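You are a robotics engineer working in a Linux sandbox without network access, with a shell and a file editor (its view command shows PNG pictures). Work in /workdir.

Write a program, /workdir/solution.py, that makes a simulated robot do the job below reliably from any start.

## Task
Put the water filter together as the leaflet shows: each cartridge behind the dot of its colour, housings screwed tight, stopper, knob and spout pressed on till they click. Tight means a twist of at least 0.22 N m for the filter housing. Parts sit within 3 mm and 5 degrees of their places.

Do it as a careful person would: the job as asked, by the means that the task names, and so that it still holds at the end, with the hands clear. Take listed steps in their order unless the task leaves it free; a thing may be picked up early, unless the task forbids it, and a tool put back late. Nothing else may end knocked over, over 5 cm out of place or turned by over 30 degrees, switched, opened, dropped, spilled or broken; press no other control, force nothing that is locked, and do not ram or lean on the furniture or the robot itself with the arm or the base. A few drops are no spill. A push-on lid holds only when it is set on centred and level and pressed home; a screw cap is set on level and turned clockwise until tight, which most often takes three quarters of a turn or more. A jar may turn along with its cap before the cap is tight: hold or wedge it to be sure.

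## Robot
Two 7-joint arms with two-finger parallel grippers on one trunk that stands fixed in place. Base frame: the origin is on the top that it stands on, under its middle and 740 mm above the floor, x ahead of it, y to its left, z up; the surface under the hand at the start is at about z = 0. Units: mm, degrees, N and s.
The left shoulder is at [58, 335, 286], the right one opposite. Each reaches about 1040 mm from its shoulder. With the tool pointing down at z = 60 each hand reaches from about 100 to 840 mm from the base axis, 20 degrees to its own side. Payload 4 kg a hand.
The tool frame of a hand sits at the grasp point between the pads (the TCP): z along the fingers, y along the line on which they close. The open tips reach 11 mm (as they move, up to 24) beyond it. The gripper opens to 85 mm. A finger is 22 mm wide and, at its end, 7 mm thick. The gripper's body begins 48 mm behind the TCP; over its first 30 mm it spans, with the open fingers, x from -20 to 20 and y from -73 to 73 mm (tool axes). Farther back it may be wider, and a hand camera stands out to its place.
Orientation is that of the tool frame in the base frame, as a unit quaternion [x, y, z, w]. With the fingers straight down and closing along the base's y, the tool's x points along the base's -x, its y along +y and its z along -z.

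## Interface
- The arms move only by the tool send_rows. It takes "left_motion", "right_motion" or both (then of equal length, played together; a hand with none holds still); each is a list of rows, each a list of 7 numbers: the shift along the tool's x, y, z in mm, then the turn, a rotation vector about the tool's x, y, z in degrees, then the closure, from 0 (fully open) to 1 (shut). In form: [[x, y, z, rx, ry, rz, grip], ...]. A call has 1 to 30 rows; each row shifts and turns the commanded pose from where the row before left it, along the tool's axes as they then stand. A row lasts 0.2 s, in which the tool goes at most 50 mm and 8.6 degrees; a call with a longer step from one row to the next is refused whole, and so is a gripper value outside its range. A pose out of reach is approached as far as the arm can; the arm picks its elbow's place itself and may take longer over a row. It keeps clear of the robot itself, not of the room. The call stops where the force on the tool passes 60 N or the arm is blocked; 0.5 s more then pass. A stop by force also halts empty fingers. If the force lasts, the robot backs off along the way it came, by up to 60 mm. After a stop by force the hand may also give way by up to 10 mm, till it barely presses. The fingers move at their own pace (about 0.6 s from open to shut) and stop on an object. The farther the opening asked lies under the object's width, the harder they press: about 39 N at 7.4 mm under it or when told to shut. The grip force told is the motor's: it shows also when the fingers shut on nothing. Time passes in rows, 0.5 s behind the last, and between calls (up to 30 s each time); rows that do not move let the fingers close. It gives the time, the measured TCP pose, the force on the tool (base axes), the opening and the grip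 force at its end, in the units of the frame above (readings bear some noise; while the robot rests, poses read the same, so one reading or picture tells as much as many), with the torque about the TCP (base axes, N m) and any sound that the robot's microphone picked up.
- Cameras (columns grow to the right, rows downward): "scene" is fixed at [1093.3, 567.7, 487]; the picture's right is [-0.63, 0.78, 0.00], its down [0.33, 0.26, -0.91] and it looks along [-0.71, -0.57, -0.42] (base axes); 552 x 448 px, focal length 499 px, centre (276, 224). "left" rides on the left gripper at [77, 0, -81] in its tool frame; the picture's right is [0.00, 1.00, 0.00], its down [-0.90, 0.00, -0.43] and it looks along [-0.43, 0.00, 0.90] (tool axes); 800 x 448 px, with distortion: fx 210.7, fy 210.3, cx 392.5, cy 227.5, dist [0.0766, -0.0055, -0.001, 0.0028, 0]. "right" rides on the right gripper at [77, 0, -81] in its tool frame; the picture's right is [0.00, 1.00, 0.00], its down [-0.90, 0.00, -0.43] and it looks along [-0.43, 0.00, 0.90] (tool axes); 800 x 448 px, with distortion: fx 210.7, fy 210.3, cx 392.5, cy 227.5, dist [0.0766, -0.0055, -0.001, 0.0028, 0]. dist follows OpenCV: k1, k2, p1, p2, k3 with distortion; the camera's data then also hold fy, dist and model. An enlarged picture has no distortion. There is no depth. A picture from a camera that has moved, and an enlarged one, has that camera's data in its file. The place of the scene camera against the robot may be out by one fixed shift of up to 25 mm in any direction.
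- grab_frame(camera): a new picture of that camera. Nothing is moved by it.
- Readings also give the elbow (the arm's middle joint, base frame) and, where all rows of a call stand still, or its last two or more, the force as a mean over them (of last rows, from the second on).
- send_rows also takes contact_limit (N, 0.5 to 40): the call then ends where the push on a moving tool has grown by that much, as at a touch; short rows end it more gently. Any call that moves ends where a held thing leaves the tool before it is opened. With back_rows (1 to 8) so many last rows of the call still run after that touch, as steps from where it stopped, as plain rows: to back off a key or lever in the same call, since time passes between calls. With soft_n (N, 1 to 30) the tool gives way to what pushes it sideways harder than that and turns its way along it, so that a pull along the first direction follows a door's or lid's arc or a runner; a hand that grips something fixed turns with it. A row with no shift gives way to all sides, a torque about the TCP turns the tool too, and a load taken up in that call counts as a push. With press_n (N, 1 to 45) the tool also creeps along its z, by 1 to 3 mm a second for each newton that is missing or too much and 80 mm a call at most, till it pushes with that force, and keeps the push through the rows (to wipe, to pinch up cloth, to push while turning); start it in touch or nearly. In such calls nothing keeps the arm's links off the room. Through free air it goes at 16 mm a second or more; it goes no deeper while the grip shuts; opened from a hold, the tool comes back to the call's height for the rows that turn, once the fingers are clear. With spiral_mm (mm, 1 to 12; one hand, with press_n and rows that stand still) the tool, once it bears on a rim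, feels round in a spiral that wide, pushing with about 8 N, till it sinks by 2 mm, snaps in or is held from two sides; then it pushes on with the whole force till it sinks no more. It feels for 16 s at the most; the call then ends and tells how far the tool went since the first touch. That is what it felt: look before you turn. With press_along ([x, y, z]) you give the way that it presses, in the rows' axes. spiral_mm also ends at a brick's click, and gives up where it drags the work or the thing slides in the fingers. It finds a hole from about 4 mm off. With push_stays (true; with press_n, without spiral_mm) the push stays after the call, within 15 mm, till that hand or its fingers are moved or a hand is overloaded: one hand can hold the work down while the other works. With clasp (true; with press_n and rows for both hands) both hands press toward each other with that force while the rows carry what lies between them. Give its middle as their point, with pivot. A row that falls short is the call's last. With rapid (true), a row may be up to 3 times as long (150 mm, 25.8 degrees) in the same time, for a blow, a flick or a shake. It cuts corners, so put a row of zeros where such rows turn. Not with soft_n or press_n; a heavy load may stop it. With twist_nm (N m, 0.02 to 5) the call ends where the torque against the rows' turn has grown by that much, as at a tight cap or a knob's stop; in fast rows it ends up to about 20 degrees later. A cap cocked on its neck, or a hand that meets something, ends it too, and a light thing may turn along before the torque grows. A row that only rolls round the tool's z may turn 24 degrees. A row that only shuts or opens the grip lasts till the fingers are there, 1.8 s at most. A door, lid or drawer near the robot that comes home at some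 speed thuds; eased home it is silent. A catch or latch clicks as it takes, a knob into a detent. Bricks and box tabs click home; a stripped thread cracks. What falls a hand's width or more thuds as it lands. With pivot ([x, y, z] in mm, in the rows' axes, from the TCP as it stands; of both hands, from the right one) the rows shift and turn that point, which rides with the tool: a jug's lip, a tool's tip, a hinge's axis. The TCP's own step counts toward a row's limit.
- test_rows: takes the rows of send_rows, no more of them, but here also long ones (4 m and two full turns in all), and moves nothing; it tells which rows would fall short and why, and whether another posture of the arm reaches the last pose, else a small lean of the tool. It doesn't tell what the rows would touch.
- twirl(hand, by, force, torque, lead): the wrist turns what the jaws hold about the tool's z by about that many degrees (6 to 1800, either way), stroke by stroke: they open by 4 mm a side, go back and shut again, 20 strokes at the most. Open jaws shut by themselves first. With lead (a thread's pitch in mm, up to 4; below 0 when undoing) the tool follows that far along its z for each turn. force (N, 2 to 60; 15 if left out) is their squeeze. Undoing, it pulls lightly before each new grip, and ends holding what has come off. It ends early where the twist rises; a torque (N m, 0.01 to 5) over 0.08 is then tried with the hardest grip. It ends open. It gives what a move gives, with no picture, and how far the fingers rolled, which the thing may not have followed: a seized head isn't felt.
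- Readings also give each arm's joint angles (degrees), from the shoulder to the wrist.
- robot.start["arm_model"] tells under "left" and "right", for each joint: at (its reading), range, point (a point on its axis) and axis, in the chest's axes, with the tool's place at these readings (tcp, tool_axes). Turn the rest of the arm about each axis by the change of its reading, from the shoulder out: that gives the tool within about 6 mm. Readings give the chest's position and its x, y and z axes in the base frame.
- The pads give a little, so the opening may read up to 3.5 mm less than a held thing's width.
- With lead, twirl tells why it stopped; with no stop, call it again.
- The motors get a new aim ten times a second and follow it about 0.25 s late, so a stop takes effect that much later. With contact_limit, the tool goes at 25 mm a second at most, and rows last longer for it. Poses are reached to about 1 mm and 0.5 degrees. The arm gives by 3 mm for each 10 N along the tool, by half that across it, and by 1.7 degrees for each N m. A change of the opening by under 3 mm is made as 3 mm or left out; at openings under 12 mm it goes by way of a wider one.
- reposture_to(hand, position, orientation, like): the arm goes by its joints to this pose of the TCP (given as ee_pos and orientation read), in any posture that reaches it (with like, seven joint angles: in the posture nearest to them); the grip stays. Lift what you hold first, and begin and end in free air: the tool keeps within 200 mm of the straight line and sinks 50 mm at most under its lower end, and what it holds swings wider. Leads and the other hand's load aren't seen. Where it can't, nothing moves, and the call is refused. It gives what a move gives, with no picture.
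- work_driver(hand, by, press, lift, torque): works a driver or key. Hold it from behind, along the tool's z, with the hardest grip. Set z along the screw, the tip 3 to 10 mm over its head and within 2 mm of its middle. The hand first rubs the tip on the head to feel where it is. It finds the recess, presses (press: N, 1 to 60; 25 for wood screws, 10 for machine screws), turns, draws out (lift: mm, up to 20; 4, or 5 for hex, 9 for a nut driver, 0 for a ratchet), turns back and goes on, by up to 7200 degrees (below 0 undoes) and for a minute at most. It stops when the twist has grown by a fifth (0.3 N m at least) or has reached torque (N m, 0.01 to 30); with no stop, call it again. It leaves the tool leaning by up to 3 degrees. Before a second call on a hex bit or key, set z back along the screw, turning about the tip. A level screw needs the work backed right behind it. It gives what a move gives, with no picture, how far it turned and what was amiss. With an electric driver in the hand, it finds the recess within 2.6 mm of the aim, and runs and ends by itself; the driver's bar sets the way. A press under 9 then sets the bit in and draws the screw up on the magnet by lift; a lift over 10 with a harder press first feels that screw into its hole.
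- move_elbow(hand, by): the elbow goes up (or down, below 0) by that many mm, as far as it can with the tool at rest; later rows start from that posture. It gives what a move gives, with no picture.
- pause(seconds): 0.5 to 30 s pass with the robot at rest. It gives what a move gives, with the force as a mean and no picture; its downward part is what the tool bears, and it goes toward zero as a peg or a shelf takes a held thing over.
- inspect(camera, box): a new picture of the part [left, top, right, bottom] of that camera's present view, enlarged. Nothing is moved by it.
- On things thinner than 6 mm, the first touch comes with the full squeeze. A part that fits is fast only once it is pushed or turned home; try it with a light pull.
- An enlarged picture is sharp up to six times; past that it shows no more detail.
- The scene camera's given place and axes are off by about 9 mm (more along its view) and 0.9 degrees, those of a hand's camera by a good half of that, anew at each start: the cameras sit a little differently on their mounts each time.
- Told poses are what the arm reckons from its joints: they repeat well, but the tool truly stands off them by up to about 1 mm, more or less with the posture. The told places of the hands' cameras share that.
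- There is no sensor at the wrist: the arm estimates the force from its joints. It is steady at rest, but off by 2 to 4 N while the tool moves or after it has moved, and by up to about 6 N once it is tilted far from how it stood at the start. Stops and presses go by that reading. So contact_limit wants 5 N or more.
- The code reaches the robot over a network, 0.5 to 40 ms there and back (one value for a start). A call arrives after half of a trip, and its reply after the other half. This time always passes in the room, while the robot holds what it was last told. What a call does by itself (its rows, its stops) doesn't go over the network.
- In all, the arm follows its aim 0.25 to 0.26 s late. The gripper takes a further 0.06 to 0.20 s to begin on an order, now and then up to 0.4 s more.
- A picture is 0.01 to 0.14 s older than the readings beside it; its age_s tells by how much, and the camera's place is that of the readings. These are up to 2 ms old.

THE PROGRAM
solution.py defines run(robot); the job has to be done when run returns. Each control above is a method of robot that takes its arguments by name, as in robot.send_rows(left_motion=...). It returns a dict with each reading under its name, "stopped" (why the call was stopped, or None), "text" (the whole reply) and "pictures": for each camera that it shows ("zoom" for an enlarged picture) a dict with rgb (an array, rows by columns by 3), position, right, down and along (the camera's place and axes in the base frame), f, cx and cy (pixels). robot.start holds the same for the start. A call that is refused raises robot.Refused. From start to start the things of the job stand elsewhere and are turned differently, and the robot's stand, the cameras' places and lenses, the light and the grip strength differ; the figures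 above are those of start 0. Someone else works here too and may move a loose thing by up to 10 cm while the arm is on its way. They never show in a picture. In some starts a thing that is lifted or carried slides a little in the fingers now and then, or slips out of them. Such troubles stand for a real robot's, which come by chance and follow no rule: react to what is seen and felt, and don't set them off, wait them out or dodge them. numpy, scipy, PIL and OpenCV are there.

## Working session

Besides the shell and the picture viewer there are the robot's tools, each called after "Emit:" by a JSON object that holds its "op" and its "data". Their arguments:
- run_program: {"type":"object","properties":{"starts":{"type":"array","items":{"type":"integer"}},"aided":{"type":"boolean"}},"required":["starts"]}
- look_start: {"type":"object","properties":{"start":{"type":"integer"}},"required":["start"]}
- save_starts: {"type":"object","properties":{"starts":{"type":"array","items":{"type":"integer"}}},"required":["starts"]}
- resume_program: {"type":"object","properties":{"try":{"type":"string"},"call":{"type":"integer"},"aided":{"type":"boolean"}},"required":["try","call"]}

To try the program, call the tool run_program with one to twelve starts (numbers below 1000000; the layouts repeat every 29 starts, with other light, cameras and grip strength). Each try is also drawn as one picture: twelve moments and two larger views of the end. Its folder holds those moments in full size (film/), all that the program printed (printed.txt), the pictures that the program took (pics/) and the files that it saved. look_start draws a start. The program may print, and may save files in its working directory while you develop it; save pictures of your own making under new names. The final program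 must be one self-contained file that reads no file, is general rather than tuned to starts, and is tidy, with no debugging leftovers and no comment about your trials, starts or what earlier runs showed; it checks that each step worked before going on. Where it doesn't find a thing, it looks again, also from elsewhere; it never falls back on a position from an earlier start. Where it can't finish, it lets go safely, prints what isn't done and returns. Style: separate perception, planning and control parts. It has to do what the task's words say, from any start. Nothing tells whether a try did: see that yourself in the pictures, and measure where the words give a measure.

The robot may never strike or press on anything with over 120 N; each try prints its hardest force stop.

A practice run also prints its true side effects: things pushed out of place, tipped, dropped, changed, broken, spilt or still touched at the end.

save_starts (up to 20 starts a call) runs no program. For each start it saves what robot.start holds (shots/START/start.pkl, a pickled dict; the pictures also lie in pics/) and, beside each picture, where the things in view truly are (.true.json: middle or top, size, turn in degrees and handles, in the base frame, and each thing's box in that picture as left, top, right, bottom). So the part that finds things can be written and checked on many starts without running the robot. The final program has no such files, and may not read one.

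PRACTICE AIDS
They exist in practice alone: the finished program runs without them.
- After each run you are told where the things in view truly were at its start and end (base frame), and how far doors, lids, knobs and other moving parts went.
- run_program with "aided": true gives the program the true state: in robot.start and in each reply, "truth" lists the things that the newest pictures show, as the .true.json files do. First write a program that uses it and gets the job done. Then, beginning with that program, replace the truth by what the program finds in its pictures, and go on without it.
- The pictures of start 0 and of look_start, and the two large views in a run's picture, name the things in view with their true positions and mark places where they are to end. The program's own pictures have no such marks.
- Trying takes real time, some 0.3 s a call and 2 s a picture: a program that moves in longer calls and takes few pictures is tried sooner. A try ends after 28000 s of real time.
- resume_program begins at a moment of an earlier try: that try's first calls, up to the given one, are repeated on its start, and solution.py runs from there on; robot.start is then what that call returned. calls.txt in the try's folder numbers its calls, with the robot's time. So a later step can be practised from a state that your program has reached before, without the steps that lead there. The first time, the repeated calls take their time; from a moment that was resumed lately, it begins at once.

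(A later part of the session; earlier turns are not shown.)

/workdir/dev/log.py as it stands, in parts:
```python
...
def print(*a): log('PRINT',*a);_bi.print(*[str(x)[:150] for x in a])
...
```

```bash
cd /workdir/dev && ls && cat b.sh log.py && cat x_dangle.py | head -40; cat ed.py
```

```text
_sol.py
b.sh
cal6.npy
carry.py
dbg.py
e1.py
e2.py
e40.py
e41.py
e42.py
ed.py
ex.sh
ex_common.py
ex_tail.py
exlib.py
geo.py
layouts.py
layouts.txt
lg.sh
lib.py
log.py
m.png
m2.png
mb.sh
mm.sh
mock.py
mont.py
o
p1.py
p2.py
p_slip.py
p_slip2.py
p_slip3.py
plates.pkl
plot.py
plot2.py
pr.sh
qs.py
rings.py
showfit.py
slides.py
sum.py
t1.py
t10.py
t11.py
t12.py
t13.py
t14.py
t15.py
t16.py
t17.py
t18.py
t19.py
t2.py
t20.py
t21.py
t22.py
t23.py
t24.py
t25.py
t26.py
t27.py
t3.py
t30.py
t31.py
t32.py
t33.py
t34.py
t35.py
t36.py
t37.py
t38.py
t39.py
t4.py
t40.py
t5.py
t50.py
t51.py
t52.py
t53.py
t54.py
t6.py
t60.py
t61.py
t62.py
t63.py
t64.py
t7.py
t8.py
t9.py
v.sh
x_dangle.py
cd /workdir; cat src/[0-9]*.py dev/log.py > solution.py; [ -n "$1" ] && echo "$1" >> solution.py; python3 -c "import ast;ast.parse(open('solution.py').read())"

# ---- development logging (never part of the final file) ----
import time as _time, pickle as _pickle, traceback as _tb, builtins as _bi
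np.set_printoptions(precision=1,suppress=True,linewidth=200)
_LOG=open('log.txt','w');_T0=_time.process_time();_ST={'n':0,'pic':0,'truth':[],'depth':0,'fit':0}
def log(*a): _bi.print(*a,file=_LOG,flush=True)
def print(*a): log('PRINT',*a);_bi.print(*[str(x)[:150] for x in a])
_NAMES={'tap knob':KNOB,'drain stopper':STOPPER,'sealing ring':RING,'filter housing':HOUSING,'filter spout':SPOUT,'small block':BLOCK,'ribbed board':BOARD,'filter leaflet':LEAFLET,**{c+' cartridge':k for c,k in CARTRIDGES.items()}}
class _Spy:
    def __init__(s,robot): s._r=robot;s.start=robot.start;s.Refused=robot.Refused
    def __getattr__(s,name):
        def call(**a):
            _ST['n']+=1
            try: r=getattr(s._r,name)(**a)
            except s.Refused as e: log('   REFUSED',name,str(e)[:200]);raise
            if name in('inspect','grab_frame'):
                _ST['truth']=r.get('truth',[]);return r
            _ST['r']={k:v for k,v in r.items() if k.startswith(('left_','right_'))}
            h=a.get('hand') or ('left' if 'left_motion' in a else 'right')
            extra={k[:70]:v for k,v in r.items() if k not in('pictures','text','truth','time','stopped') and not k.startswith(('left_','right_','chest','stopped in','stops so')) and 'joints allow' not in k}
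            opts={k:v for k,v in a.items() if k not in('hand','left_motion','right_motion','position','orientation','like','press_along')}
            log(f"    #{_ST['n']} {r['time']:.0f}s {name[:4]} {h[0]} {r[h+'_ee_pos']} F{r[h+'_contact_force']} w{r[h+'_gripper_width']}",opts or '',(r['stopped'] or '').replace('the force on the tool changed by as much as was asked','TOUCH').split('; the commanded')[0][:200],str(extra)[:300] if extra else '',
                np.round(a['like']).astype(int).tolist() if 'like' in a else '',('dq %.0f'%np.abs(np.array(r[h+'_joint angles'])-a['like']).max()) if 'like' in a and np.abs(np.array(r[h+'_joint angles'])-a['like']).max()>4 else '')
            return r
        return call
def keep(name,view,**more):
    png=cv2.imencode('.png',view.rgb[...,::-1].clip(0,255).astype(np.uint8))[1];mask=cv2.imencode('.png',(view.free>.5).astype(np.uint8))[1]
    _pickle.dump(dict(png=png,mask=mask,pose=(view.pose.p,view.pose.R),focal=view.focal,centre=view.centre,dist=view.dist,readings=_ST.get('r'),**more),open(name+'.pkl','wb'))
def _centre(kind,pose):
    if kind is LEAFLET: return pose.apply([0,96.5,133])
    h=kind.hull;return pose.apply((h.min(0)+h.max(0))/2)
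def _err(kind,pose):
    T=[t for t in _ST['truth'] if _NAMES.get(t['name']) is kind]
    if not T: return ''
    t=min(T,key=lambda t:np.linalg.norm(_centre(kind,pose)-t['centre']))
    return f"err{_centre(kind,pose)-t['centre']} tilt {angle_between(pose.z,EZ):.0f}/{t['tilt']}"+(f" yaw {heading(pose.R[:,0]):.0f}/{t['yaw']}" if kind is SPOUT else '')
_fit=fit_closely
def fit_closely(kind,views,prior,spread,axes,hiders=()):
    pose,q=_fit(kind,views,prior,spread,axes,hiders)
    if True:
        _ST['fit']+=1;n=f"fit{_ST['fit']:03d}"
        log(f"   {n} {kind.name} v{len(views)} q{q:.2f} d{(pose.apply(kind.middle)-prior.apply(kind.middle))@axes} r{rotvec(pose.R@prior.R.T)@axes}",_err(kind,pose))
        keep(n,views[-1],kind=kind.name,prior=(prior.p,prior.R),result=(pose.p,pose.R),spread=spread,axes=axes,q=q,truth=_ST['truth'])
    return pose,q
def _trace(cls,name,show=lambda r:''):
    f=getattr(cls,name)
    def g(s,*a,**k):
        t=_time.process_time();log(' '*_ST['depth']+'>',name,*[x.name if isinstance(x,(Seat,Kind)) else x.kind.name if isinstance(x,Thing) else x for x in a if isinstance(x,(Seat,Thing,str,Kind))]);_ST['depth']+=1
        try: r=f(s,*a,**k)
        finally: _ST['depth']-=1
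        if show(r) or _time.process_time()-t>4: log(' '*_ST['depth']+'<',name,show(r),'cpu %.0f'%(_time.process_time()-t))
        return r
    setattr(cls,name,g)
def _showplan(r):
    if not r: return 'none'
    h,p,t=r;return f"{h} cost {p.cost:.0f} gripcost {p.grip.cost:.0f} z{p.grip.pose.z.round(2).tolist()} open {p.grip.opening} in{p.approach} lift{p.lift} q{p.posture.round()} to {t and t[0].p}"
for _n in('advance','tighten','regrip','take','carry','lower','let_go','put_away','seek','audit','screw_tight','calibrate','look_everywhere','back_off'): _trace(Assembler,_n)
for _n in('sits_home','press_from_above','press_home','lift','get_to_know'): _trace(Assembler,_n,str)
_trace(Assembler,'plan',_showplan)
_find=Scene.find
def _find2(s,things,views,area,least=LIKELY):
    kind=things[0].kind;t=_time.process_time();miss=[x for x in things if not x.pose];r=_find(s,things,views,area,least)
    if miss: log('   find',kind.name,[(round(float(x.quality),2),_centre(kind,x.pose).round().tolist(),round(angle_between(x.pose.z,EZ))) if x.pose else None for x in miss],'cpu %.0f'%(_time.process_time()-t))
    if miss and s.views is not views:
        _ST['pic']+=1
        for i,v in enumerate(views): keep(f"seek{_ST['pic']}_{i}",v,kind=kind.name,area=area,truth=_ST['truth'],things=[(x.kind.name,(x.pose.p,x.pose.R) if x.pose and x not in miss else None) for x in s.things])
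    return r
Scene.find=_find2
_gtk=Assembler.get_to_know
def _gtk2(s):
    r=_gtk(s);b=s.scene.base
    log('base',b.p,heading(b.R[:,0]),{h:c.errors.round(2).tolist() for h,c in s.rig.calibrations.items()})
    for i,v in enumerate(s.scene.views): keep(f'wide{i}',v)
    _pickle.dump(dict(base=(b.p,b.R),things=[(x.kind.name,(x.pose.p,x.pose.R) if x.pose else None) for x in s.scene.things],joints=s.rig.joints(),hand=s.hand,start={k:v for k,v in s.rig.robot.start.items() if k!='pictures'}),open('world.pkl','wb'))
    if SURVEY_ONLY: raise Trouble('survey only')
    return r
Assembler.get_to_know=_gtk2
_adj=adjust
def adjust(*a):
    r=_adj(*a);log('   marks',r[2],r[0].p);return r
_run=run
def run(robot):
    try: _run(_Spy(robot))
    except Exception as e: log(_tb.format_exc());_bi.print('CRASH',repr(e)[:200])
    finally: log('END cpu %.0f'%(_time.process_time()-_T0))
SURVEY_ONLY=False
# state dumps at each step, and resuming from them
_KS=list(dict.fromkeys(KIT));_GS=[g for k in GRIPS.values() for g in k]
def _dump(s):
    th=s.scene.things;P=lambda p:p and (p.p,p.R)
    _pickle.dump(dict(things=[(P(t.pose),t.mounted) for t in th],seats=[(x.name,x.part and th.index(x.part),x.attempts) for st in s.steps for x in st],base=P(s.scene.base),hand=s.hand,closure=s.rig.closure,
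        cal={h:(c.errors,c.gains) for h,c in s.rig.calibrations.items()},last={th.index(t):p for t,p in s.last_seen.items()},start=_ST.setdefault('start',None) or _ST.update(start=dict(s.rig.robot.start)) or _ST['start'] if not _ST.get('dumped') else None),open(f"state{_ST['n']}.pkl",'wb'));_ST['dumped']=1
_adv=Assembler.advance
def _adv2(s,seat): log('STATE',_ST['n']);_dump(s);return _adv(s,seat)
Assembler.advance=_adv2
def _loadv(f):
    d=_pickle.load(open(f,'rb'));return View(cv2.imdecode(d['png'],1)[...,::-1].astype(np.float32),Pose(*d['pose']),d['focal'],d['centre'],d['dist'],cv2.imdecode(d['mask'],0).astype(np.float32))
def restore(robot,run_dir,call=None):
    import glob,os,re
    d='/workdir/runs/'+run_dir;now=robot.start;spy=_Spy(robot);W=_pickle.load(open(d+'/world.pkl','rb'))
    S=[_pickle.load(open(f,'rb')) for f in glob.glob(d+'/state*.pkl')]
    spy.start=next((x['start'] for x in S if x['start']),None) or {**_pickle.load(open(f"/workdir/shots/{d.split('start')[1]}/start.pkl",'rb')),**W['start']}
    A=Assembler(spy);A.rig.state={**spy.start,**now};A.scene=sc=Scene(Pose(*W['base']));sc.views=[_loadv(f) for f in glob.glob(d+'/wide*.pkl')]
    if call is None:
        for t,(n,p) in zip(sc.things,W['things']): t.pose=p and Pose(*p)
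        for h,e in eval(re.search(r'\nbase .*?(\{.*\})',open(d+'/log.txt').read()).group(1)).items(): A.rig.calibrations[h].errors=np.array(e)
        A.steps=leaflet_steps(sc.base,list(CARTRIDGES));A.rig.closure={h:1-A.rig.width(h)/85 for h in HANDS};return A
    s=_pickle.load(open(f'{d}/state{call}.pkl','rb'));A.hand=s['hand'];A.rig.closure=s['closure'];_ST['n']=call
    for t,(p,m) in zip(sc.things,s['things']): t.pose,t.mounted=p and Pose(*p),m
    for h,(e,g) in s['cal'].items(): A.rig.calibrations[h].errors,A.rig.calibrations[h].gains=e,g
    A.steps=leaflet_steps(sc.base,[n.split()[0] for n,_,_ in s['seats'][5:8]]);A.last_seen={sc.things[i]:p for i,p in s['last'].items()}
    for x,(n,p,a) in zip(sum(A.steps,[]),s['seats']): x.part,x.attempts=p and sc.things[p],max(a-1,0)
    return A
def go_on(run_dir,call,until=None):
    """run the job on from a dumped state; stop once the named seat is filled"""
    def run(robot):
        try:
            A=restore(robot,run_dir,call)
            if until: A.steps=A.steps[:1+next(i for i,st in enumerate(A.steps) if any(until in x.name for x in st))];A.audit=lambda:None
            for stage in (A.fill_seats,A.leave):
                try: stage()
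                except (Trouble,Hopeless) as t: print('Stopped:',t)
            print('open:',[x.name for x in A.open_seats()])
        except Exception as e: log(_tb.format_exc());_bi.print('CRASH',repr(e)[:200])
        finally: log('END cpu %.0f'%(_time.process_time()-_T0))
    return run
for _n in('straddle','nudge'): _trace(Assembler,_n)
_guesses=Scene.guesses
def _guesses2(s,thing,views,area):
    kind=thing.kind;t=_time.process_time();r=_guesses(s,thing,views,area);_ST['pic']+=1
    log('   guesses',kind.name,[[(round(float(x.quality),2),round(float(getattr(x,'merit',0)),2),_centre(kind,x.pose).round().tolist(),round(angle_between(x.pose.z,EZ))) for x in p[:4]] for p in r[:3]],'cpu %.0f'%(_time.process_time()-t))
    log('   truth',[(t['centre'],t['tilt']) for t in _ST['truth'] if _NAMES.get(t['name']) is kind])
    for i,v in enumerate(views): keep(f"seek{_ST['pic']}_{i}",v,kind=kind.name,area=area,truth=_ST['truth'],things=[(x.kind.name,(x.pose.p,x.pose.R) if x.pose else None) for x in s.things])
    return r
Scene.guesses=_guesses2
_mer=Scene.merit
def _mer2(s,t,m):
    r=_mer(s,t,m);m.merit=r;return r
Scene.merit=_mer2
_idf=identify
def identify(rivals,views,solids):
    r=_idf(rivals,views,solids);log('   IDENT',r.kind.name,'q%.2f'%r.quality,_centre(r.kind,r.pose),_err(r.kind,r.pose));keep(f"ident{_ST['fit']:03d}",views[0]);return r
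def go_lost(run_dir,mounted,near,until):
    """runs without state dumps: the first `mounted` seats are filled, one part of the next is lost near a point"""
    def run(robot):
        try:
            A=restore(robot,run_dir);A.hand='left';seats=sum(A.steps,[]);free=lambda k:[t for t in A.scene.of_kind(k) if not t.mounted]
            for x in seats[:mounted]: x.fill(free(x.kind)[0])
            t=free(seats[mounted].kind)[0];t.pose=None;A.last_seen[t]=np.array(near,float)
            A.steps=A.steps[:1+next(i for i,st in enumerate(A.steps) if any(until in x.name for x in st))];A.audit=lambda:None
            for stage in (A.fill_seats,A.leave):
                try: stage()
                except (Trouble,Hopeless) as t: print('Stopped:',t)
            print('open:',[x.name for x in A.open_seats()])
        except Exception as e: log(_tb.format_exc());_bi.print('CRASH',repr(e)[:200])
    return run

DROPS={}   # practice only: kind name -> list of (which carry, share of the route) at which the fingers open
_carry=Assembler.carry;_NC=Counter()
def _carry2(s,targets):
    h=s.hold;name=h.thing.kind.name.split()[-1];_NC[name]+=1;share=dict(DROPS.get(name,[])).get(_NC[name])
    if share is not None:
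        P=s.planner(without=h.thing);pl=plan_placement(P,s.scene.thing_solids(h.thing),h.thing.kind,h.grip,targets,P.now)
        route=pl and P.route(pl.posture,laden(h.thing.kind,h.pose,h.grip.width),patience=6)
        if route:
            way=[P.now,*route];x=min(share*len(route),len(route)-1e-6);i=int(x)
            for q in way[1:i+1]+[way[i]+(x-i)*(way[i+1]-way[i])]*(x-i>.1): s.rig.swing(s.hand,q)
            log('DROP',name,s.tool.p,s.tool.z.round(1));w=1-(h.grip.width+12)/85
            s.rig.call('send_rows',**{s.hand+'_motion':[[0,0,0,0,0,0,w]]*3});s.rig.rest(s.hand);s.check_hold()
    return _carry(s,targets)
Assembler.carry=_carry2
def random_drops(run,names,count,always=()):
    def go(robot):
        r=np.random.default_rng(int(abs(robot.start['left_ee_pos'][2])*1000+SALT))
        for n in [*r.choice(names,count,replace=False),*always]: DROPS[str(n)]=[(int(r.integers(1,4)) if n in('ring','cartridge','housing') else 1,round(float(r.uniform(0,1)),2))]
        print(DROPS);run(robot)
    return go
SALT=0
def drop_each(names=('knob','stopper','ring','cartridge','housing','spout'),salt=0):
    """practice only: one seat of each kind, its part is let go once on the way"""
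    def run(robot):
        try:
            r=np.random.default_rng(int(abs(robot.start['left_ee_pos'][2])*1000+salt));A=Assembler(_Spy(robot));dots=A.get_to_know();A.steps=leaflet_steps(A.scene.base,dots);A.audit=lambda:None
            i=int(r.integers(3));seats=[*A.steps[0],A.steps[1][i],A.steps[2][i],A.steps[3][i],A.steps[4][0]];res=[]
            for seat in seats:
                n=seat.kind.name.split()[-1]
                if n not in names: continue
                DROPS[n]=[(1,round(float(r.uniform(0,1)),2))];A.open_seats=lambda:[] if seat.part else [seat]
                try: A.fill_seats()
                except (Trouble,Hopeless) as t: print('Stopped:',t)
                res.append((n,bool(seat.part),seat.attempts))
            A.leave();print(res)
        except Exception as e: log(_tb.format_exc());_bi.print('CRASH',repr(e)[:200])
        finally: log('END cpu %.0f'%(_time.process_time()-_T0))
    return run
_X=dict(n=0,mute=False)
_take0,_check0,_travel0=Assembler.take,Assembler.check_hold,Assembler.travel
def _take1(s,thing,pick):
    _take0(s,thing,pick)
    if thing.kind is HOUSING and pick.grip.width>50 and pick.grip.upright:
        _X['n']+=1
        if _X['n'] in(1,3):
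            log('HARNESS cap grip',_X['n']);s.rig.set_opening(s.hand,62);s.rig.line(s.hand,s.tool.raised(27),10);s.rig.set_opening(s.hand,0);s.rig.rest(s.hand)
            _X['mute']=_X['n']==3
def _check1(s):
    if not _X['mute']: _check0(s)
def _travel1(s,posture,*a):
    if _X['mute']:
        arm=s.rig.arms[s.hand];p=arm.pose(posture);posture=arm.follow(posture[None],p,p.raised(27))[0][0,-1];s.rig.line(s.hand,s.tool.raised(30))
    _travel0(s,posture,*a);_X['mute']=False
Assembler.take,Assembler.check_hold,Assembler.travel=_take1,_check1,_travel1
for _n in('feel_down','rise','set_down'): _trace(Assembler,_n)
run=go_on('046_start215',309,'housing')
import glob
def _f(p): return glob.glob(f'/workdir/src/{p}*.py')[0] if not '/' in p else p
def sub(p,a,b):
    p=_f(p);s=open(p).read(); assert s.count(a)==1,(p,s.count(a),a[:80]); open(p,'w').write(s.replace(a,b))
def cut(p,a,z,b):
    """replace from a up to (not including) z; z None = end"""
    p=_f(p);s=open(p).read(); assert s.count(a)==1,(p,s.count(a),a[:80]);i=s.index(a);j=len(s) if z is None else s.index(z,i+1); open(p,'w').write(s[:i]+b+s[j:])
```

```bash
cd /workdir && cat src/10_models.py src/11_kinds.py src/12_kin.py src/40_control.py
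```

```text
# ======================================================================
# Shapes of the kit and of the gripper
# ======================================================================

# The filter's base, in its own frame: origin on the table under its middle,
# x toward the spout's end, y toward the wall.
DECK = 30.0
BASE_HALF = np.array([165.0, 65.0])
BOSSES = np.array([[-115.0, 15.0], [-25.0, 15.0], [65.0, 15.0]])
DOTS = BOSSES - [0.0, 58.0]
DRAIN_HOLE = np.array([-70.0, -43.0])
SPOUT_HOLE = np.array([135.0, 28.0])
TAP_STEM = np.array([135.0, -36.0])
MARKS = [(dot, 10.2) for dot in DOTS] + [(DRAIN_HOLE, 9.2), (SPOUT_HOLE, 9.2)]
BOSS_RADIUS, BOSS_TOP, SPIGOT_TOP, STEM_TOP = 21.5, 44.0, 60.0, 41.0
BACK_WALL, SIDE_WALL = 385.0, -630.0

FULL_OPENING = 85.0


def room_solids(base):
    """Table, walls, the robot's mast and the filter's base."""
    solids = [Solid(Pose([0, 0, -500]), (3000, 3000, 500)),
              Solid(base @ Pose([0, BACK_WALL + 500, 0]), (3000, 500, 3000)),
              Solid(base @ Pose([SIDE_WALL - 500, 0, 0]), (500, 3000, 3000)),
              rod([0, 0, 0], [0, 0, 70], 49), Solid(Pose([-22, 0, 80]), (105, 30, 20)),
              rod([-92, 0, 60], [-92, 0, 125], 42), rod([0, 0, 90], [-240, 0, 1090], 26),
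              Solid(base.raised(DECK / 2), (*BASE_HALF, DECK / 2)),
              Solid(base.raised(3), (BASE_HALF[0] + 24, 12, 3)),
              rod(base.apply([*TAP_STEM, DECK]), base.apply([*TAP_STEM, STEM_TOP]), 3.5)]
    for boss in BOSSES:
        foot = base.apply([*boss, DECK])
        solids += [rod(foot, base.apply([*boss, BOSS_TOP]), BOSS_RADIUS),
                   rod(foot, base.apply([*boss, SPIGOT_TOP]), 5)]
    return solids


def fingertip(opening):
    """How far the fingertips reach beyond the TCP at an opening."""
    return np.sqrt(57.1 ** 2 - (opening / 2 - 4.9) ** 2) - 32.0


def hand_spheres(opening):
    """The gripper with its camera as rows of x, y, z, radius in the tool frame."""
    tip, y = fingertip(opening), opening / 2
    knuckle = np.array([0, 59, -63 - 24 * opening / FULL_OPENING])
    elbow = np.array([0, y + 21, tip - 52])
    finger = [[x, y + 3.6, tip - z, 3.6] for x in (-7.5, 0, 7.5) for z in (3.6, 10)]
    finger += [[x, y + 3.6, tip - z, 3.6] for x in (-7.5, 7.5) for z in (17, 24, 31)]
    finger += [[x, y + 9, tip - z, radius] for x in (-3.5, 3.5) for z, radius in ((10, 4), (17, 4.5), (26, 6))]
    finger += [[x, y + 12, tip - 40, 11] for x in (-4, 4)]
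    finger += [[*elbow, 13], [*(elbow + knuckle) / 2, 13], [*knuckle, 14], [0, 18, -69, 21]]
    body = [[0, 0, -100, 39], [0, 0, -135, 41], [82, 0, -90, 23], [55, 0, -118, 17],
            [52, 22, -162, 28], [52, -22, -162, 28], [0, 0, -175, 48]]
    finger = np.array(finger, float)
    return np.vstack([finger, finger * [1, -1, 1, 1], body])


@dataclass(eq=False)
class Kind:
    """Shape and colour of a thing in its own frame: origin under its middle, z up as it is mounted."""
    name: str
    colour: str
    solids: list
    rims: list = ()         # circles about z that show as edges: (z, radius)
    reversible: bool = False
    round: bool = True

    @cached_property
    def skin(self):
        """Points all over a thing made of cylinders."""
        def rims(solid):
            outer = circle(solid.half[0], 4 + int(solid.half[0] / 3.5))
            return np.vstack([outer, circle(solid.bore, 30)]) if solid.bore > 0 else outer

        return np.vstack([solid.pose.apply(rims(solid) + EZ * z) for solid in self.solids
                          for z in np.linspace(-1, 1, 2 + int(solid.half[2] / 12)) * solid.half[2]])

    @cached_property
    def middle(self):
        return np.average([solid.pose.p for solid in self.solids], 0, [np.prod(solid.half) for solid in self.solids])

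    @cached_property
    def hull(self):
        """Points on the thing that span it."""
        square = np.array([[1, 1, 0], [1, -1, 0], [-1, -1, 0], [-1, 1, 0]])
        return np.vstack([solid.pose.apply(((circle(1, 12) if solid.round else square) + EZ * end) * solid.half)
                          for solid in self.solids for end in (-1, 1)])


def stack(*discs):
    """Cylinders about z from (radius, bottom, top)."""
    return [rod(EZ * bottom, EZ * top, radius) for radius, bottom, top in discs]


ARCH_RADIUS, ARCH_HEIGHT = 22.2, 97.8


def spout_arch():
    bends = np.radians(np.arange(0, 181, 36))
    arch = ARCH_RADIUS * np.c_[1 - np.cos(bends), 0 * bends, np.sin(bends)] + ARCH_HEIGHT * EZ
    line = [[0, 0, 38], *arch, [2 * ARCH_RADIUS, 0, 85]]
    return [rod(a, b, 4.6) for a, b in zip(line, line[1:])]


KNOB = Kind("knob", "grey", stack((14.5, 0, 19), (12.8, 19, 21)), [(0, 14.5), (18.7, 14.3), (21, 12.1), (0, 3.6)])
STOPPER = Kind("stopper", "red", stack((3, 0, 3), (4.5, 3, 11), (8.9, 11, 27.6), (7.6, 27.6, 29)),
               [(0, 2.8), (11, 8.9), (27.6, 8.6), (29, 7.2)])
RING = Kind("ring", "red", [rod([0, 0, 0], [0, 0, 4], 28.1, 22.3)],
            [(z, radius) for z in (0.7, 3.3) for radius in (28.0, 22.4)], True)
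CARTRIDGES = {colour: Kind(colour + " cartridge", colour, stack((17.8, 0, 88)),
                           [(0, 17.9), (88, 17.9), (0, 7.5), (88, 7.5), (0.6, 5.3), (87.4, 5.3)], True)
              for colour in ("white", "black", "orange")}
HOUSING = Kind("housing", "blue", stack((28.6, 0, 17), (26.3, 17, 107), (16.4, 107, 123.5)),
               [(0, 28.6), (16.6, 28.6), (0, 22.6), (102, 26.6), (106.2, 26.4), (107.8, 25), (123.8, 15.3)])
SPOUT = Kind("spout", "any", stack((3.8, 0, 11), (16, 11, 16.5), (10.6, 16.5, 38)) + spout_arch(),
             [(11, 16), (16.5, 16), (37, 10.5)], round=False)
BLOCK = Kind("block", "wood", [Solid(Pose([0, 0, 11]), (60, 35, 11))], round=False)
BOARD = Kind("board", "wood", [Solid(Pose([0, 0, 4]), (115, 40, 4))]
             + [Solid(Pose([0, y, 12.5]), (105, 2.5, 4.5)) for y in (-12, 12)], round=False)
LEAFLET = Kind("leaflet", "white", [Solid(Pose([0, 0, 0], turn(EX, -27)) @ Pose([0, 1, 148.5]), (210, 1, 148.5))],
               round=False)
KIT = [LEAFLET, BLOCK, BOARD, *[HOUSING] * 3, *CARTRIDGES.values(), *[RING] * 3, STOPPER, SPOUT, KNOB]

# What holds a part at the start, and at which height.
HOLDERS = {RING: (BOARD, 17.0), STOPPER: (BLOCK, 11.0), SPOUT: (BLOCK, 11.0)}

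# Heights of a part's foot on the base: where it may first touch, where it is let go or fastened from, where it ends.
LEVELS = {KNOB: (41.0, 31.0, 30.0), STOPPER: (30.0, 20.0, 19.0), SPOUT: (30.0, 20.0, 19.0), RING: (46.0, 44.0, 30.0),
          HOUSING: (132.0, 40.0, 34.0), **{kind: (60.0, 44.0, 44.0) for kind in CARTRIDGES.values()}}



# ======================================================================
# Shape of an arm
# ======================================================================

# Layer i of CROSS gives component i of the cross product of a and b as `a @ layer @ b`.
CROSS = np.cross(np.eye(3)[:, None], np.eye(3)).transpose(2, 0, 1)


def spin(axis, radians):
    """Rotation matrices about unit axes for an array of angles."""
    k = np.einsum("ijk,...j->...ik", CROSS, axis)
    s, c = np.sin(radians)[..., None, None], np.cos(radians)[..., None, None]
    return np.eye(3) + s * k + (1 - c) * (k @ k)


def zyz_angles(R, flip):
    """Z-Y-Z Euler angles of rotation matrices; flip (+1 or -1) is the middle angle's sign."""
    return np.degrees(np.stack([np.arctan2(flip * R[:, 1, 2], flip * R[:, 0, 2]),
                                flip * np.arccos(np.clip(R[:, 2, 2], -1, 1)),
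                                np.arctan2(flip * R[:, 2, 1], -flip * R[:, 2, 0])], 1))


class Arm:
    """Forward and inverse kinematics of one arm, for many postures at once."""

    def __init__(self, model, chest):
        self.points = chest.apply(model["point"])
        self.axes = unit(model["axis"]) @ chest.R.T
        self.tool = chest @ Pose(model["tcp"], np.array(model["tool_axes"]).T)
        self.low, self.high = np.array(model["range"], float).T
        points, axes, tcp, R = self.forward(-np.array([model["at"]], float))
        self.points, self.axes = points[0], axes[0]
        self.tool = Pose(tcp[0], Rotation.from_matrix(R[0]).as_matrix())
        self.shoulder = self.points[1]
        self.upper = self.points[3, 2] - self.points[1, 2]
        self.fore = self.points[5, 2] - self.points[3, 2]
        self.hand = self.tool.p[2] - self.points[5, 2]
        self.signs = np.sign(self.axes.sum(1))

    def forward(self, q):
        """Joint points, joint axes, tool position and tool orientation."""
        R = spin(self.axes, np.radians(q))
        for joint in range(1, 7):
            R[:, joint] = R[:, joint - 1] @ R[:, joint]
        links = np.diff(self.points, axis=0, append=[self.tool.p])
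        links, axes = (np.einsum("njab,jb->nja", R, vectors) for vectors in (links, self.axes))
        ends = self.points[0] + links.cumsum(1)
        return ends - links, axes, ends[:, 6], R[:, 6] @ self.tool.R

    def pose(self, q):
        _, _, tcp, R = self.forward(np.array([q], float))
        return Pose(tcp[0], R[0])

    def settle(self, q, p, R, rounds=3):
        """Least joint change that brings postures q to the poses; also the remaining error."""
        lever = 300.0
        for _ in range(rounds):
            points, axes, tcp, now = self.forward(q)
            twist = Rotation.from_matrix(R @ now.transpose(0, 2, 1)).as_rotvec()
            error = np.concatenate([p - tcp, lever * twist], 1)
            J = np.concatenate([np.cross(axes, tcp[:, None] - points), lever * axes], 2)
            step = J @ np.linalg.solve(J.transpose(0, 2, 1) @ J + 9 * np.eye(6), error[..., None])
            q = q + np.degrees(step[..., 0]).clip(-15, 15)
        return q, np.linalg.norm(error, axis=1)

    def postures(self, pose, swivels=np.arange(-75, 76, 15)):
        """Postures with the elbow above or beside the arm that reach a pose."""
        span = pose.p - self.hand * pose.z - self.shoulder
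        d = np.linalg.norm(span)
        if not abs(self.upper - self.fore) + 1 < d < self.upper + self.fore - 2:
            return np.zeros((0, 7))
        n = span / d
        along = (self.upper ** 2 - self.fore ** 2 + d * d) / (2 * d)
        up = unit(EZ - n * n[2])
        elbow = along * n + np.sqrt(self.upper ** 2 - along ** 2) * (spin(n, np.radians(swivels)) @ up)
        z = unit(elbow)
        fore = unit(span - elbow)
        bend = np.arccos(np.clip((z * fore).sum(1), -1, 1))
        x = unit(fore - z * np.cos(bend)[:, None])
        upper = np.stack([x, np.cross(z, x), z], 2)
        wrist = (upper @ spin(EY, bend)).transpose(0, 2, 1) @ pose.R @ self.tool.R.T
        q = np.concatenate([np.c_[zyz_angles(upper, a), np.degrees(bend), zyz_angles(wrist, b)]
                            for a in (1, -1) for b in (1, -1)]) * self.signs
        q = q[self.margin(q) > 0]
        if not len(q):
            return q
        q, error = self.settle(q, pose.p, pose.R)
        return q[(error < 1.5) & (self.margin(q) > 0)]

    def margin(self, q):
        """Degrees to the nearest joint limit."""
        return np.minimum(q - self.low, self.high - q).min(-1)

    def follow(self, q, start, end):
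        """Postures along a straight tool move, and whether each arm keeps up."""
        distance, angle = start.gap(end)
        steps = int(max(1, np.ceil(distance / 25), np.ceil(angle / 10)))
        path, keeps_up = [], np.ones(len(q), bool)
        for share in np.arange(1, steps + 1) / steps:
            pose = start.toward(end, share)
            q, error = self.settle(q, pose.p, pose.R)
            keeps_up &= error < 1.5
            path.append(q)
        return np.stack(path, 1), keeps_up



# ======================================================================
# Control: the robot's arms, grippers and cameras
# ======================================================================

class Trouble(Exception):
    """A step did not go as planned."""


class Hopeless(Exception):
    """The job cannot be finished."""


class Rig:
    """Thin layer over the robot's calls that keeps its latest readings."""

    def __init__(self, robot):
        self.robot, self.state, self.clicks = robot, robot.start, 0
        chest = Pose(self.state["chest position"], np.array(self.state["chest axes"]).T)
        self.arms = {hand: Arm(self.state["arm_model"][hand], chest) for hand in HANDS}
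        self.closure = {hand: 0.0 for hand in HANDS}
        self.calibrations = {hand: Calibration(self.arms[hand]) for hand in HANDS}
        shots = {hand: self.shot(hand, self.state["pictures"][hand]) for hand in HANDS}
        self.lenses = {hand: self.calibrations[hand].view(shots[hand]) for hand in HANDS}
        self.mounts = {hand: shots[hand].tool.inv() @ shots[hand].camera for hand in HANDS}

    def call(self, name, **arguments):
        """Makes a call that moves; tells why it stopped, if it did."""
        try:
            self.state = getattr(self.robot, name)(**arguments)
        except self.robot.Refused as refusal:
            raise Trouble(f"the robot refused {name}: {refusal}") from refusal
        self.clicks += any(sound in str(self.state.get("heard")) for sound in ("snap", "click"))
        return self.state["stopped"]

    def told_pose(self, hand):
        return Pose(self.state[hand + "_ee_pos"], Rotation.from_quat(self.state[hand + "_orientation"]).as_matrix())

    def pose(self, hand):
        return self.calibrations[hand].correction(self.joints()[hand]) @ self.told_pose(hand)

    def joints(self):
        return {hand: np.array(self.state[hand + "_joint angles"], float) for hand in HANDS}

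    def width(self, hand):
        return float(np.clip(self.state[hand + "_gripper_width"], 0, FULL_OPENING))

    def rows(self, hand, steps, **options):
        """Plays steps of six numbers in the tool frame, keeping the grip."""
        rows = [[*map(float, step), self.closure[hand]] for step in steps]
        for first in range(0, len(rows), 30):
            if self.call("send_rows", **{hand + "_motion": rows[first:first + 30]}, **options):
                return self.state["stopped"]
        return None

    def line(self, hand, target, stride=30.0, **options):
        """Straight move of the tool, at most `stride` mm a row."""
        start = self.pose(hand)
        distance, angle = start.gap(target)
        count = int(max(1, np.ceil(distance / stride), np.ceil(angle / 6)))
        poses = [start.toward(target, i / count) for i in range(count + 1)]
        steps = [a.inv() @ b for a, b in zip(poses, poses[1:])]
        return self.rows(hand, [[*step.p, *rotvec(step.R)] for step in steps], **options)

    def roll(self, hand, degrees):
        count = int(np.ceil(abs(degrees) / 20))
        return self.rows(hand, [[0, 0, 0, 0, 0, degrees / count]] * count) if count else None

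    def rest(self, hand, count=1, **options):
        return self.rows(hand, [np.zeros(6)] * count, **options)

    def push(self, hand, force, **options):
        """Presses straight down with a force."""
        return self.rest(hand, 3, press_n=force, press_along=(-self.pose(hand).R[2]).tolist(), **options)

    def set_opening(self, hand, opening):
        self.closure[hand] = float(np.clip(1 - opening / FULL_OPENING, 0, 1))
        return self.rest(hand)

    def twirl(self, hand, **arguments):
        stopped = self.call("twirl", hand=hand, **arguments)
        self.closure[hand] = 1 - self.width(hand) / FULL_OPENING
        return stopped

    def swing(self, hand, goal):
        """Move by the joints to a posture, in pieces that the robot plays without detours."""
        arm, now = self.arms[hand], self.joints()[hand]
        path = arm.forward(np.linspace(now, goal, 11))[2]
        bows = np.linalg.norm(path - np.linspace(path[0], path[-1], 11), axis=1).max()
        if bows < 120 and path[:, 2].min() > path[[0, -1], 2].min() - 30:
            pose = arm.pose(goal)
            try:
                return self.call("reposture_to", hand=hand, position=pose.p.tolist(),
                                 orientation=Rotation.from_matrix(pose.R).as_quat().tolist(), like=goal.tolist())
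            except Trouble:
                if np.abs(goal - now).max() < 12:
                    raise
        return self.swing(hand, (now + goal) / 2) or self.swing(hand, goal)

    def camera(self, hand, tool):
        return tool @ self.mounts[hand] @ self.calibrations[hand].offset

    def shot(self, hand, picture):
        return Shot(picture, hand, self.told_pose(hand), self.joints()[hand], self.width(hand))

    def wide_shot(self, hand):
        return self.shot(hand, self.robot.grab_frame(camera=hand)["pictures"][hand])

    def close_shot(self, hand, points, margin):
        """Enlarged picture that holds the points and a margin about them."""
        lens, around = self.lenses[hand], points[:, None] + margin * np.vstack([np.eye(3), -np.eye(3)])
        pixels = lens.project(around.reshape(-1, 3), self.camera(hand, self.pose(hand)))
        low, high = np.maximum(pixels.min(0), 0), np.minimum(pixels.max(0), lens.size)
        if (high - low).min() < 12:
            return self.wide_shot(hand)
        box = [int(v) for v in (*low, *high)]
        return self.shot(hand, self.robot.inspect(camera=hand, box=box)["pictures"]["zoom"])

    def wide_view(self, hand):
        return self.calibrations[hand].view(self.wide_shot(hand))

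    def close_view(self, hand, points, margin=12.0):
        return self.calibrations[hand].view(self.close_shot(hand, points, margin))
```

```bash
cd /workdir && ls runs/051_start231/pics | tail -14; cat dev/lib.py | head -40; ls shots | tr '\n' ' ' | cut -c1-400; echo; cat dev/layouts.txt | head -32 | cut -c1-160; sed -n 1,164p src/00_head.py | grep -n "def \|class " 
```

```text
791_right.json
791_right.png
792_zoom.json
792_zoom.png
795_right.json
795_right.png
799_right.json
799_right.png
802_zoom.json
802_zoom.png
805_right.json
805_right.png
806_zoom.json
806_zoom.png
import glob,pickle,sys,numpy as np,cv2
_src=''.join(open(f).read() for f in sorted(glob.glob('/workdir/src/[0-9]*.py')))
import types,linecache
_m=types.ModuleType('sol');sys.modules['sol']=_m
open('/workdir/dev/_sol.py','w').write(_src)
exec(compile(_src,'/workdir/dev/_sol.py','exec'),_m.__dict__)
globals().update({k:v for k,v in _m.__dict__.items() if not k.startswith('__')})
from mont import mont
np.set_printoptions(precision=2,suppress=True,linewidth=170)
def loadv(f):
    d=pickle.load(open(f if f.endswith('.pkl') else f+'.pkl','rb'))
    v=View(cv2.imdecode(d['png'],1)[...,::-1].astype(np.float32),Pose(*d['pose']),d['focal'],d['centre'],d['dist'],cv2.imdecode(d['mask'],0).astype(np.float32))
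    v.d={k:x for k,x in d.items() if k not in('rgb','png','mask')}
    return v
def draw(v,kind,pose,im=None,col=(0,255,0),hiders=()):
    im=bgr(v.rgb) if im is None else im
    p,t=outline(kind,pose,v.pose.p,200);P=pose.apply(p);P=P[unhidden(P,v.pose.p,hiders)]
    for q in v.project(P): cv2.circle(im,(int(round(q[0]*8)),int(round(q[1]*8))),6,col,-1,cv2.LINE_AA,3)
    return im
KN={'tap knob':KNOB,'drain stopper':STOPPER,'sealing ring':RING,'filter housing':HOUSING,'filter spout':SPOUT,'small block':BLOCK,'ribbed board':BOARD,'filter leaflet':LEAFLET,**{c+' cartridge':k for c,k in CARTRIDGES.items()}}
def truth_centre(kind,pose):
    if kind is LEAFLET: return pose.apply([0,96.5,133])
    h=kind.hull;return pose.apply((h.min(0)+h.max(0))/2)
def bgr(a,g=.8): return (255*(np.clip(a,0,255)/255.)**g)[...,::-1].astype(np.uint8).copy()
def sideplan(v,pose,xr,zr,res,step=10):
    """plane through the axis of pose facing the camera, with grid"""
    z=pose.z;x=unit(np.cross(z,v.pose.p-pose.p));return gridplan(v,Pose(pose.p,np.c_[x,z,np.cross(x,z)]),xr,zr,res,step)
def gridplan(v,F,xr,zr,res,step=10):
    c=F@Pose([np.mean(xr),np.mean(zr),0]);im=bgr(v.plan(c,((xr[1]-xr[0])/2,(zr[1]-zr[0])/2),res,v.rgb))[::-1].copy()
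    for a in range(int(np.ceil(xr[0]/step))*step,xr[1],step):
        for b in range(int(np.ceil(zr[0]/step))*step,zr[1],step):
            cv2.circle(im,(int(round((a-xr[0])/res)),int(round((zr[1]-b)/res))),1,(0,0,255) if a==0 or b==0 else (0,255,0),-1)
    return im
0 1 10 103 11 12 13 14 15 16 17 18 19 2 20 21 22 23 24 25 26 27 28 3 4 5 6 7 8 88 9 91 

== 0 scene [1093.3  567.7  487. ] 498.8 L [426.0, 172.2, 358.1] R [434.6, -150.9, 279.8] chest [0.0, 0.1, 285.8]
    black cartridge [598.0, -168.0, 44.0] [36.0, 34.0, 88.0] 3.0 0 [0.0, 88.0] 
    drain stopper [489.0, 180.0, 25.0] [18.0, 18.0, 29.0] -165.0 0 [11.0, 40.0] 
    filter housing [281.0, 85.0, 62.0] [57.0, 57.0, 124.0] -175.0 0 [0.0, 124.0] 
    filter housing [278.0, -100.0, 62.0] [57.0, 57.0, 124.0] 168.0 0 [0.0, 124.0] 
    filter housing [136.0, 45.0, 27.0] [57.0, 57.0, 124.0] -14.0 91 [-2.0, 57.0] 
    filter leaflet [473.0, -309.0, 133.0] [420.0, 193.0, 265.0] -180.0 0 [0.0, 265.0] 
    filter spout [404.0, 158.0, 73.0] [66.0, 32.0, 124.0] -165.0 0 [11.0, 135.0] 
    orange cartridge [831.0, -52.0, 44.0] [36.0, 34.0, 88.0] 169.0 0 [0.0, 88.0] 
    ribbed board [676.0, 110.0, 9.0] [230.0, 80.0, 17.0] -175.0 0 [0.0, 17.0] 
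    sealing ring [753.0, 117.0, 19.0] [56.0, 56.0, 4.0] -175.0 0 [17.0, 21.0] 
    sealing ring [676.0, 110.0, 19.0] [56.0, 56.0, 4.0] -175.0 0 [17.0, 21.0] 
    sealing ring [598.0, 102.0, 19.0] [56.0, 56.0, 4.0] -175.0 0 [17.0, 21.0] 
    small block [455.0, 171.0, 11.0] [120.0, 70.0, 22.0] -165.0 0 [0.0, 22.0] 
    tap knob [463.0, 73.0, 11.0] [29.0, 29.0, 21.0] -66.0 0 [0.0, 21.0] 
    white cartridge [722.0, -59.0, 44.0] [36.0, 34.0, 88.0] -173.0 0 [0.0, 88.0] 
== 1 scene [-630.9  183.3  480.6] 615.4 L [420.9, 184.5, 361.8] R [414.3, -198.8, 356.1] chest [-0.0, 0.0, 285.9]
    black cartridge [735.0, -112.0, 44.0] [36.0, 34.0, 88.0] 8.0 0 [0.0, 88.0] 
    drain stopper [341.0, 106.0, 25.0] [18.0, 18.0, 29.0] 173.0 0 [11.0, 40.0] 
    filter housing [278.0, 10.0, 62.0] [57.0, 57.0, 124.0] 164.0 0 [0.0, 124.0] 
    filter housing [274.0, -84.0, 62.0] [57.0, 57.0, 124.0] 175.0 0 [0.0, 124.0] 
    filter housing [155.0, -1.0, 62.0] [57.0, 57.0, 124.0] -148.0 0 [0.0, 124.0] 
    filter leaflet [451.0, -265.0, 133.0] [420.0, 193.0, 265.0] -170.0 0 [0.0, 265.0] 
    filter spout [254.0, 118.0, 73.0] [66.0, 32.0, 124.0] 173.0 0 [11.0, 135.0] 
    orange cartridge [934.0, 83.0, 44.0] [36.0, 34.0, 88.0] -131.0 0 [0.0, 88.0] 
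    sealing ring [762.0, 109.0, 19.0] [56.0, 56.0, 4.0] -175.0 0 [17.0, 21.0] 
    sealing ring [684.0, 102.0, 19.0] [56.0, 56.0, 4.0] -175.0 0 [17.0, 21.0] 
    sealing ring [606.0, 96.0, 19.0] [56.0, 56.0, 4.0] -175.0 0 [17.0, 21.0] 
    small block [306.0, 111.0, 11.0] [120.0, 70.0, 22.0] 173.0 0 [0.0, 22.0] 
    tap knob [499.0, 91.0, 11.0] [29.0, 29.0, 21.0] 54.0 0 [0.0, 21.0] 
    white cartridge [714.0, -39.0, 44.0] [36.0, 34.0, 88.0] -172.0 0 [0.0, 88.0] 
== 2 scene [-350.8  272.5  465.3] 578.8 L [411.3, 205.5, 265.9] R [438.9, -140.1, 325.6] chest [-0.2, -0.1, 285.8]
28:def other_hand(hand):
32:def unit(v):
37:def turn(axis, degrees):
42:def rotvec(matrix):
46:def from_rotvec(vector):
50:def heading(v):
54:def angle_between(a, b):
58:def align(a, b):
67:class Pose:
71:    def __post_init__(self):
74:    def __matmul__(self, other):
77:    def inv(self):
80:    def apply(self, points):
83:    def local(self, points):
86:    def shifted(self, by):
89:    def turned(self, rotation, about):
93:    def raised(self, by):
96:    def backed(self, by):
100:    def toward(self, other, share):
104:    def gap(self, other):
109:    def z(self):
113:def tool_down(yaw, pitch=0.0, roll=0.0):
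118:def flat_pose(x, y, yaw, z=0.0):
122:def circle(radius, count):
128:class Solid:
135:    def placed(self, pose):
138:    def distance(self, points):
149:def rod(a, b, radius, bore=-np.inf):
154:def clearance(solids, centres, radii, enough=60.0):
```

```bash
cd /workdir/dev && cat mont.py; python3 -c "
import cv2,glob,numpy as np
fs=sorted(glob.glob('../runs/051_start231/pics/*.png'),key=lambda f:int(f.split('/')[-1].split('_')[0]))[-7:]
print(fs)
ims=[cv2.imread(f) for f in fs]
out=[]
for im in ims[-6:]:
    s=min(640/im.shape[1],380/im.shape[0]);im=cv2.resize(im,None,fx=s,fy=s);c=np.zeros((380,640,3),np.uint8);c[:im.shape[0],:im.shape[1]]=im;out.append(c)
cv2.imwrite('o/m.png',np.vstack([np.hstack(out[i:i+2]) for i in (0,2,4)]))
"; sed -n 110,164p ../src/00_head.py
```

```text
import sys,cv2,numpy as np
def mont(files,out,cols,scale=1.0,labels=None):
    ims=[cv2.imread(f) if isinstance(f,str) else f for f in files]
    ims=[cv2.resize(i,None,fx=scale,fy=scale,interpolation=cv2.INTER_AREA if scale<1 else cv2.INTER_CUBIC) for i in ims]
    h=max(i.shape[0] for i in ims);w=max(i.shape[1] for i in ims)
    rows=(len(ims)+cols-1)//cols
    M=np.zeros((rows*h,cols*w,3),np.uint8)
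    for k,i in enumerate(ims):
        r,c=divmod(k,cols);M[r*h:r*h+i.shape[0],c*w:c*w+i.shape[1]]=i
        l=labels[k] if labels else (files[k][-28:] if isinstance(files[k],str) else str(k))
        cv2.putText(M,str(l),(c*w+4,r*h+16),0,0.5,(0,255,255),1,cv2.LINE_AA)
    cv2.imwrite(out,M)
if __name__=='__main__':
    mont(sys.argv[4:],sys.argv[1],int(sys.argv[2]),float(sys.argv[3]))
['../runs/051_start231/pics/791_right.png', '../runs/051_start231/pics/792_zoom.png', '../runs/051_start231/pics/795_right.png', '../runs/051_start231/pics/799_right.png', '../runs/051_start231/pics/802_zoom.png', '../runs/051_start231/pics/805_right.png', '../runs/051_start231/pics/806_zoom.png']
        return self.R[:, 2]


def tool_down(yaw, pitch=0.0, roll=0.0):
    """Tool orientation, fingers down; pitch leans it about the closing line, roll across it."""
    return turn(EZ, yaw) @ np.diag([-1.0, 1.0, -1.0]) @ turn(EX, roll) @ turn(EY, pitch)


def flat_pose(x, y, yaw, z=0.0):
    return Pose([x, y, z], turn(EZ, yaw))


def circle(radius, count):
    angles = np.arange(count) * 2 * np.pi / count
    return radius * np.c_[np.cos(angles), np.sin(angles), np.zeros(count)]


@dataclass
class Solid:
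    """A box, or a cylinder along its own z that may be bored through, given by half sizes."""
    pose: Pose
    half: tuple
    round: bool = False
    bore: float = -np.inf

    def placed(self, pose):
        return replace(self, pose=pose @ self.pose)

    def distance(self, points):
        local = np.abs(self.pose.local(points))
        x, y, z = local[..., 0], local[..., 1], local[..., 2]
        if self.round:
            radius = np.hypot(x, y)
            gaps = np.maximum(radius - self.half[0], self.bore - radius), z - self.half[2]
        else:
            gaps = x - self.half[0], y - self.half[1], z - self.half[2]
        return np.sqrt(sum(np.maximum(gap, 0) ** 2 for gap in gaps)) + np.minimum(np.maximum.reduce(gaps), 0)


def rod(a, b, radius, bore=-np.inf):
    a, b = np.asarray(a, float), np.asarray(b, float)
    return Solid(Pose((a + b) / 2, align(EZ, b - a)), (radius, radius, np.linalg.norm(b - a) / 2), True, bore)


def clearance(solids, centres, radii, enough=60.0):
    """Least distance of each set of spheres from the solids, told up to `enough`."""
    least = np.full(centres.shape[:-2], enough)
    flat = centres.reshape(-1, 3)
    middles = np.array([solid.pose.p for solid in solids]).reshape(-1, 3)
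    away = np.linalg.norm(middles - middles.clip(flat.min(0), flat.max(0)), axis=1) - np.max(radii)
    for solid, gap in zip(solids, away):
        if gap < math.hypot(*solid.half) + enough:
            least = np.minimum(least, (solid.distance(centres) - radii).min(-1))
    return least
```

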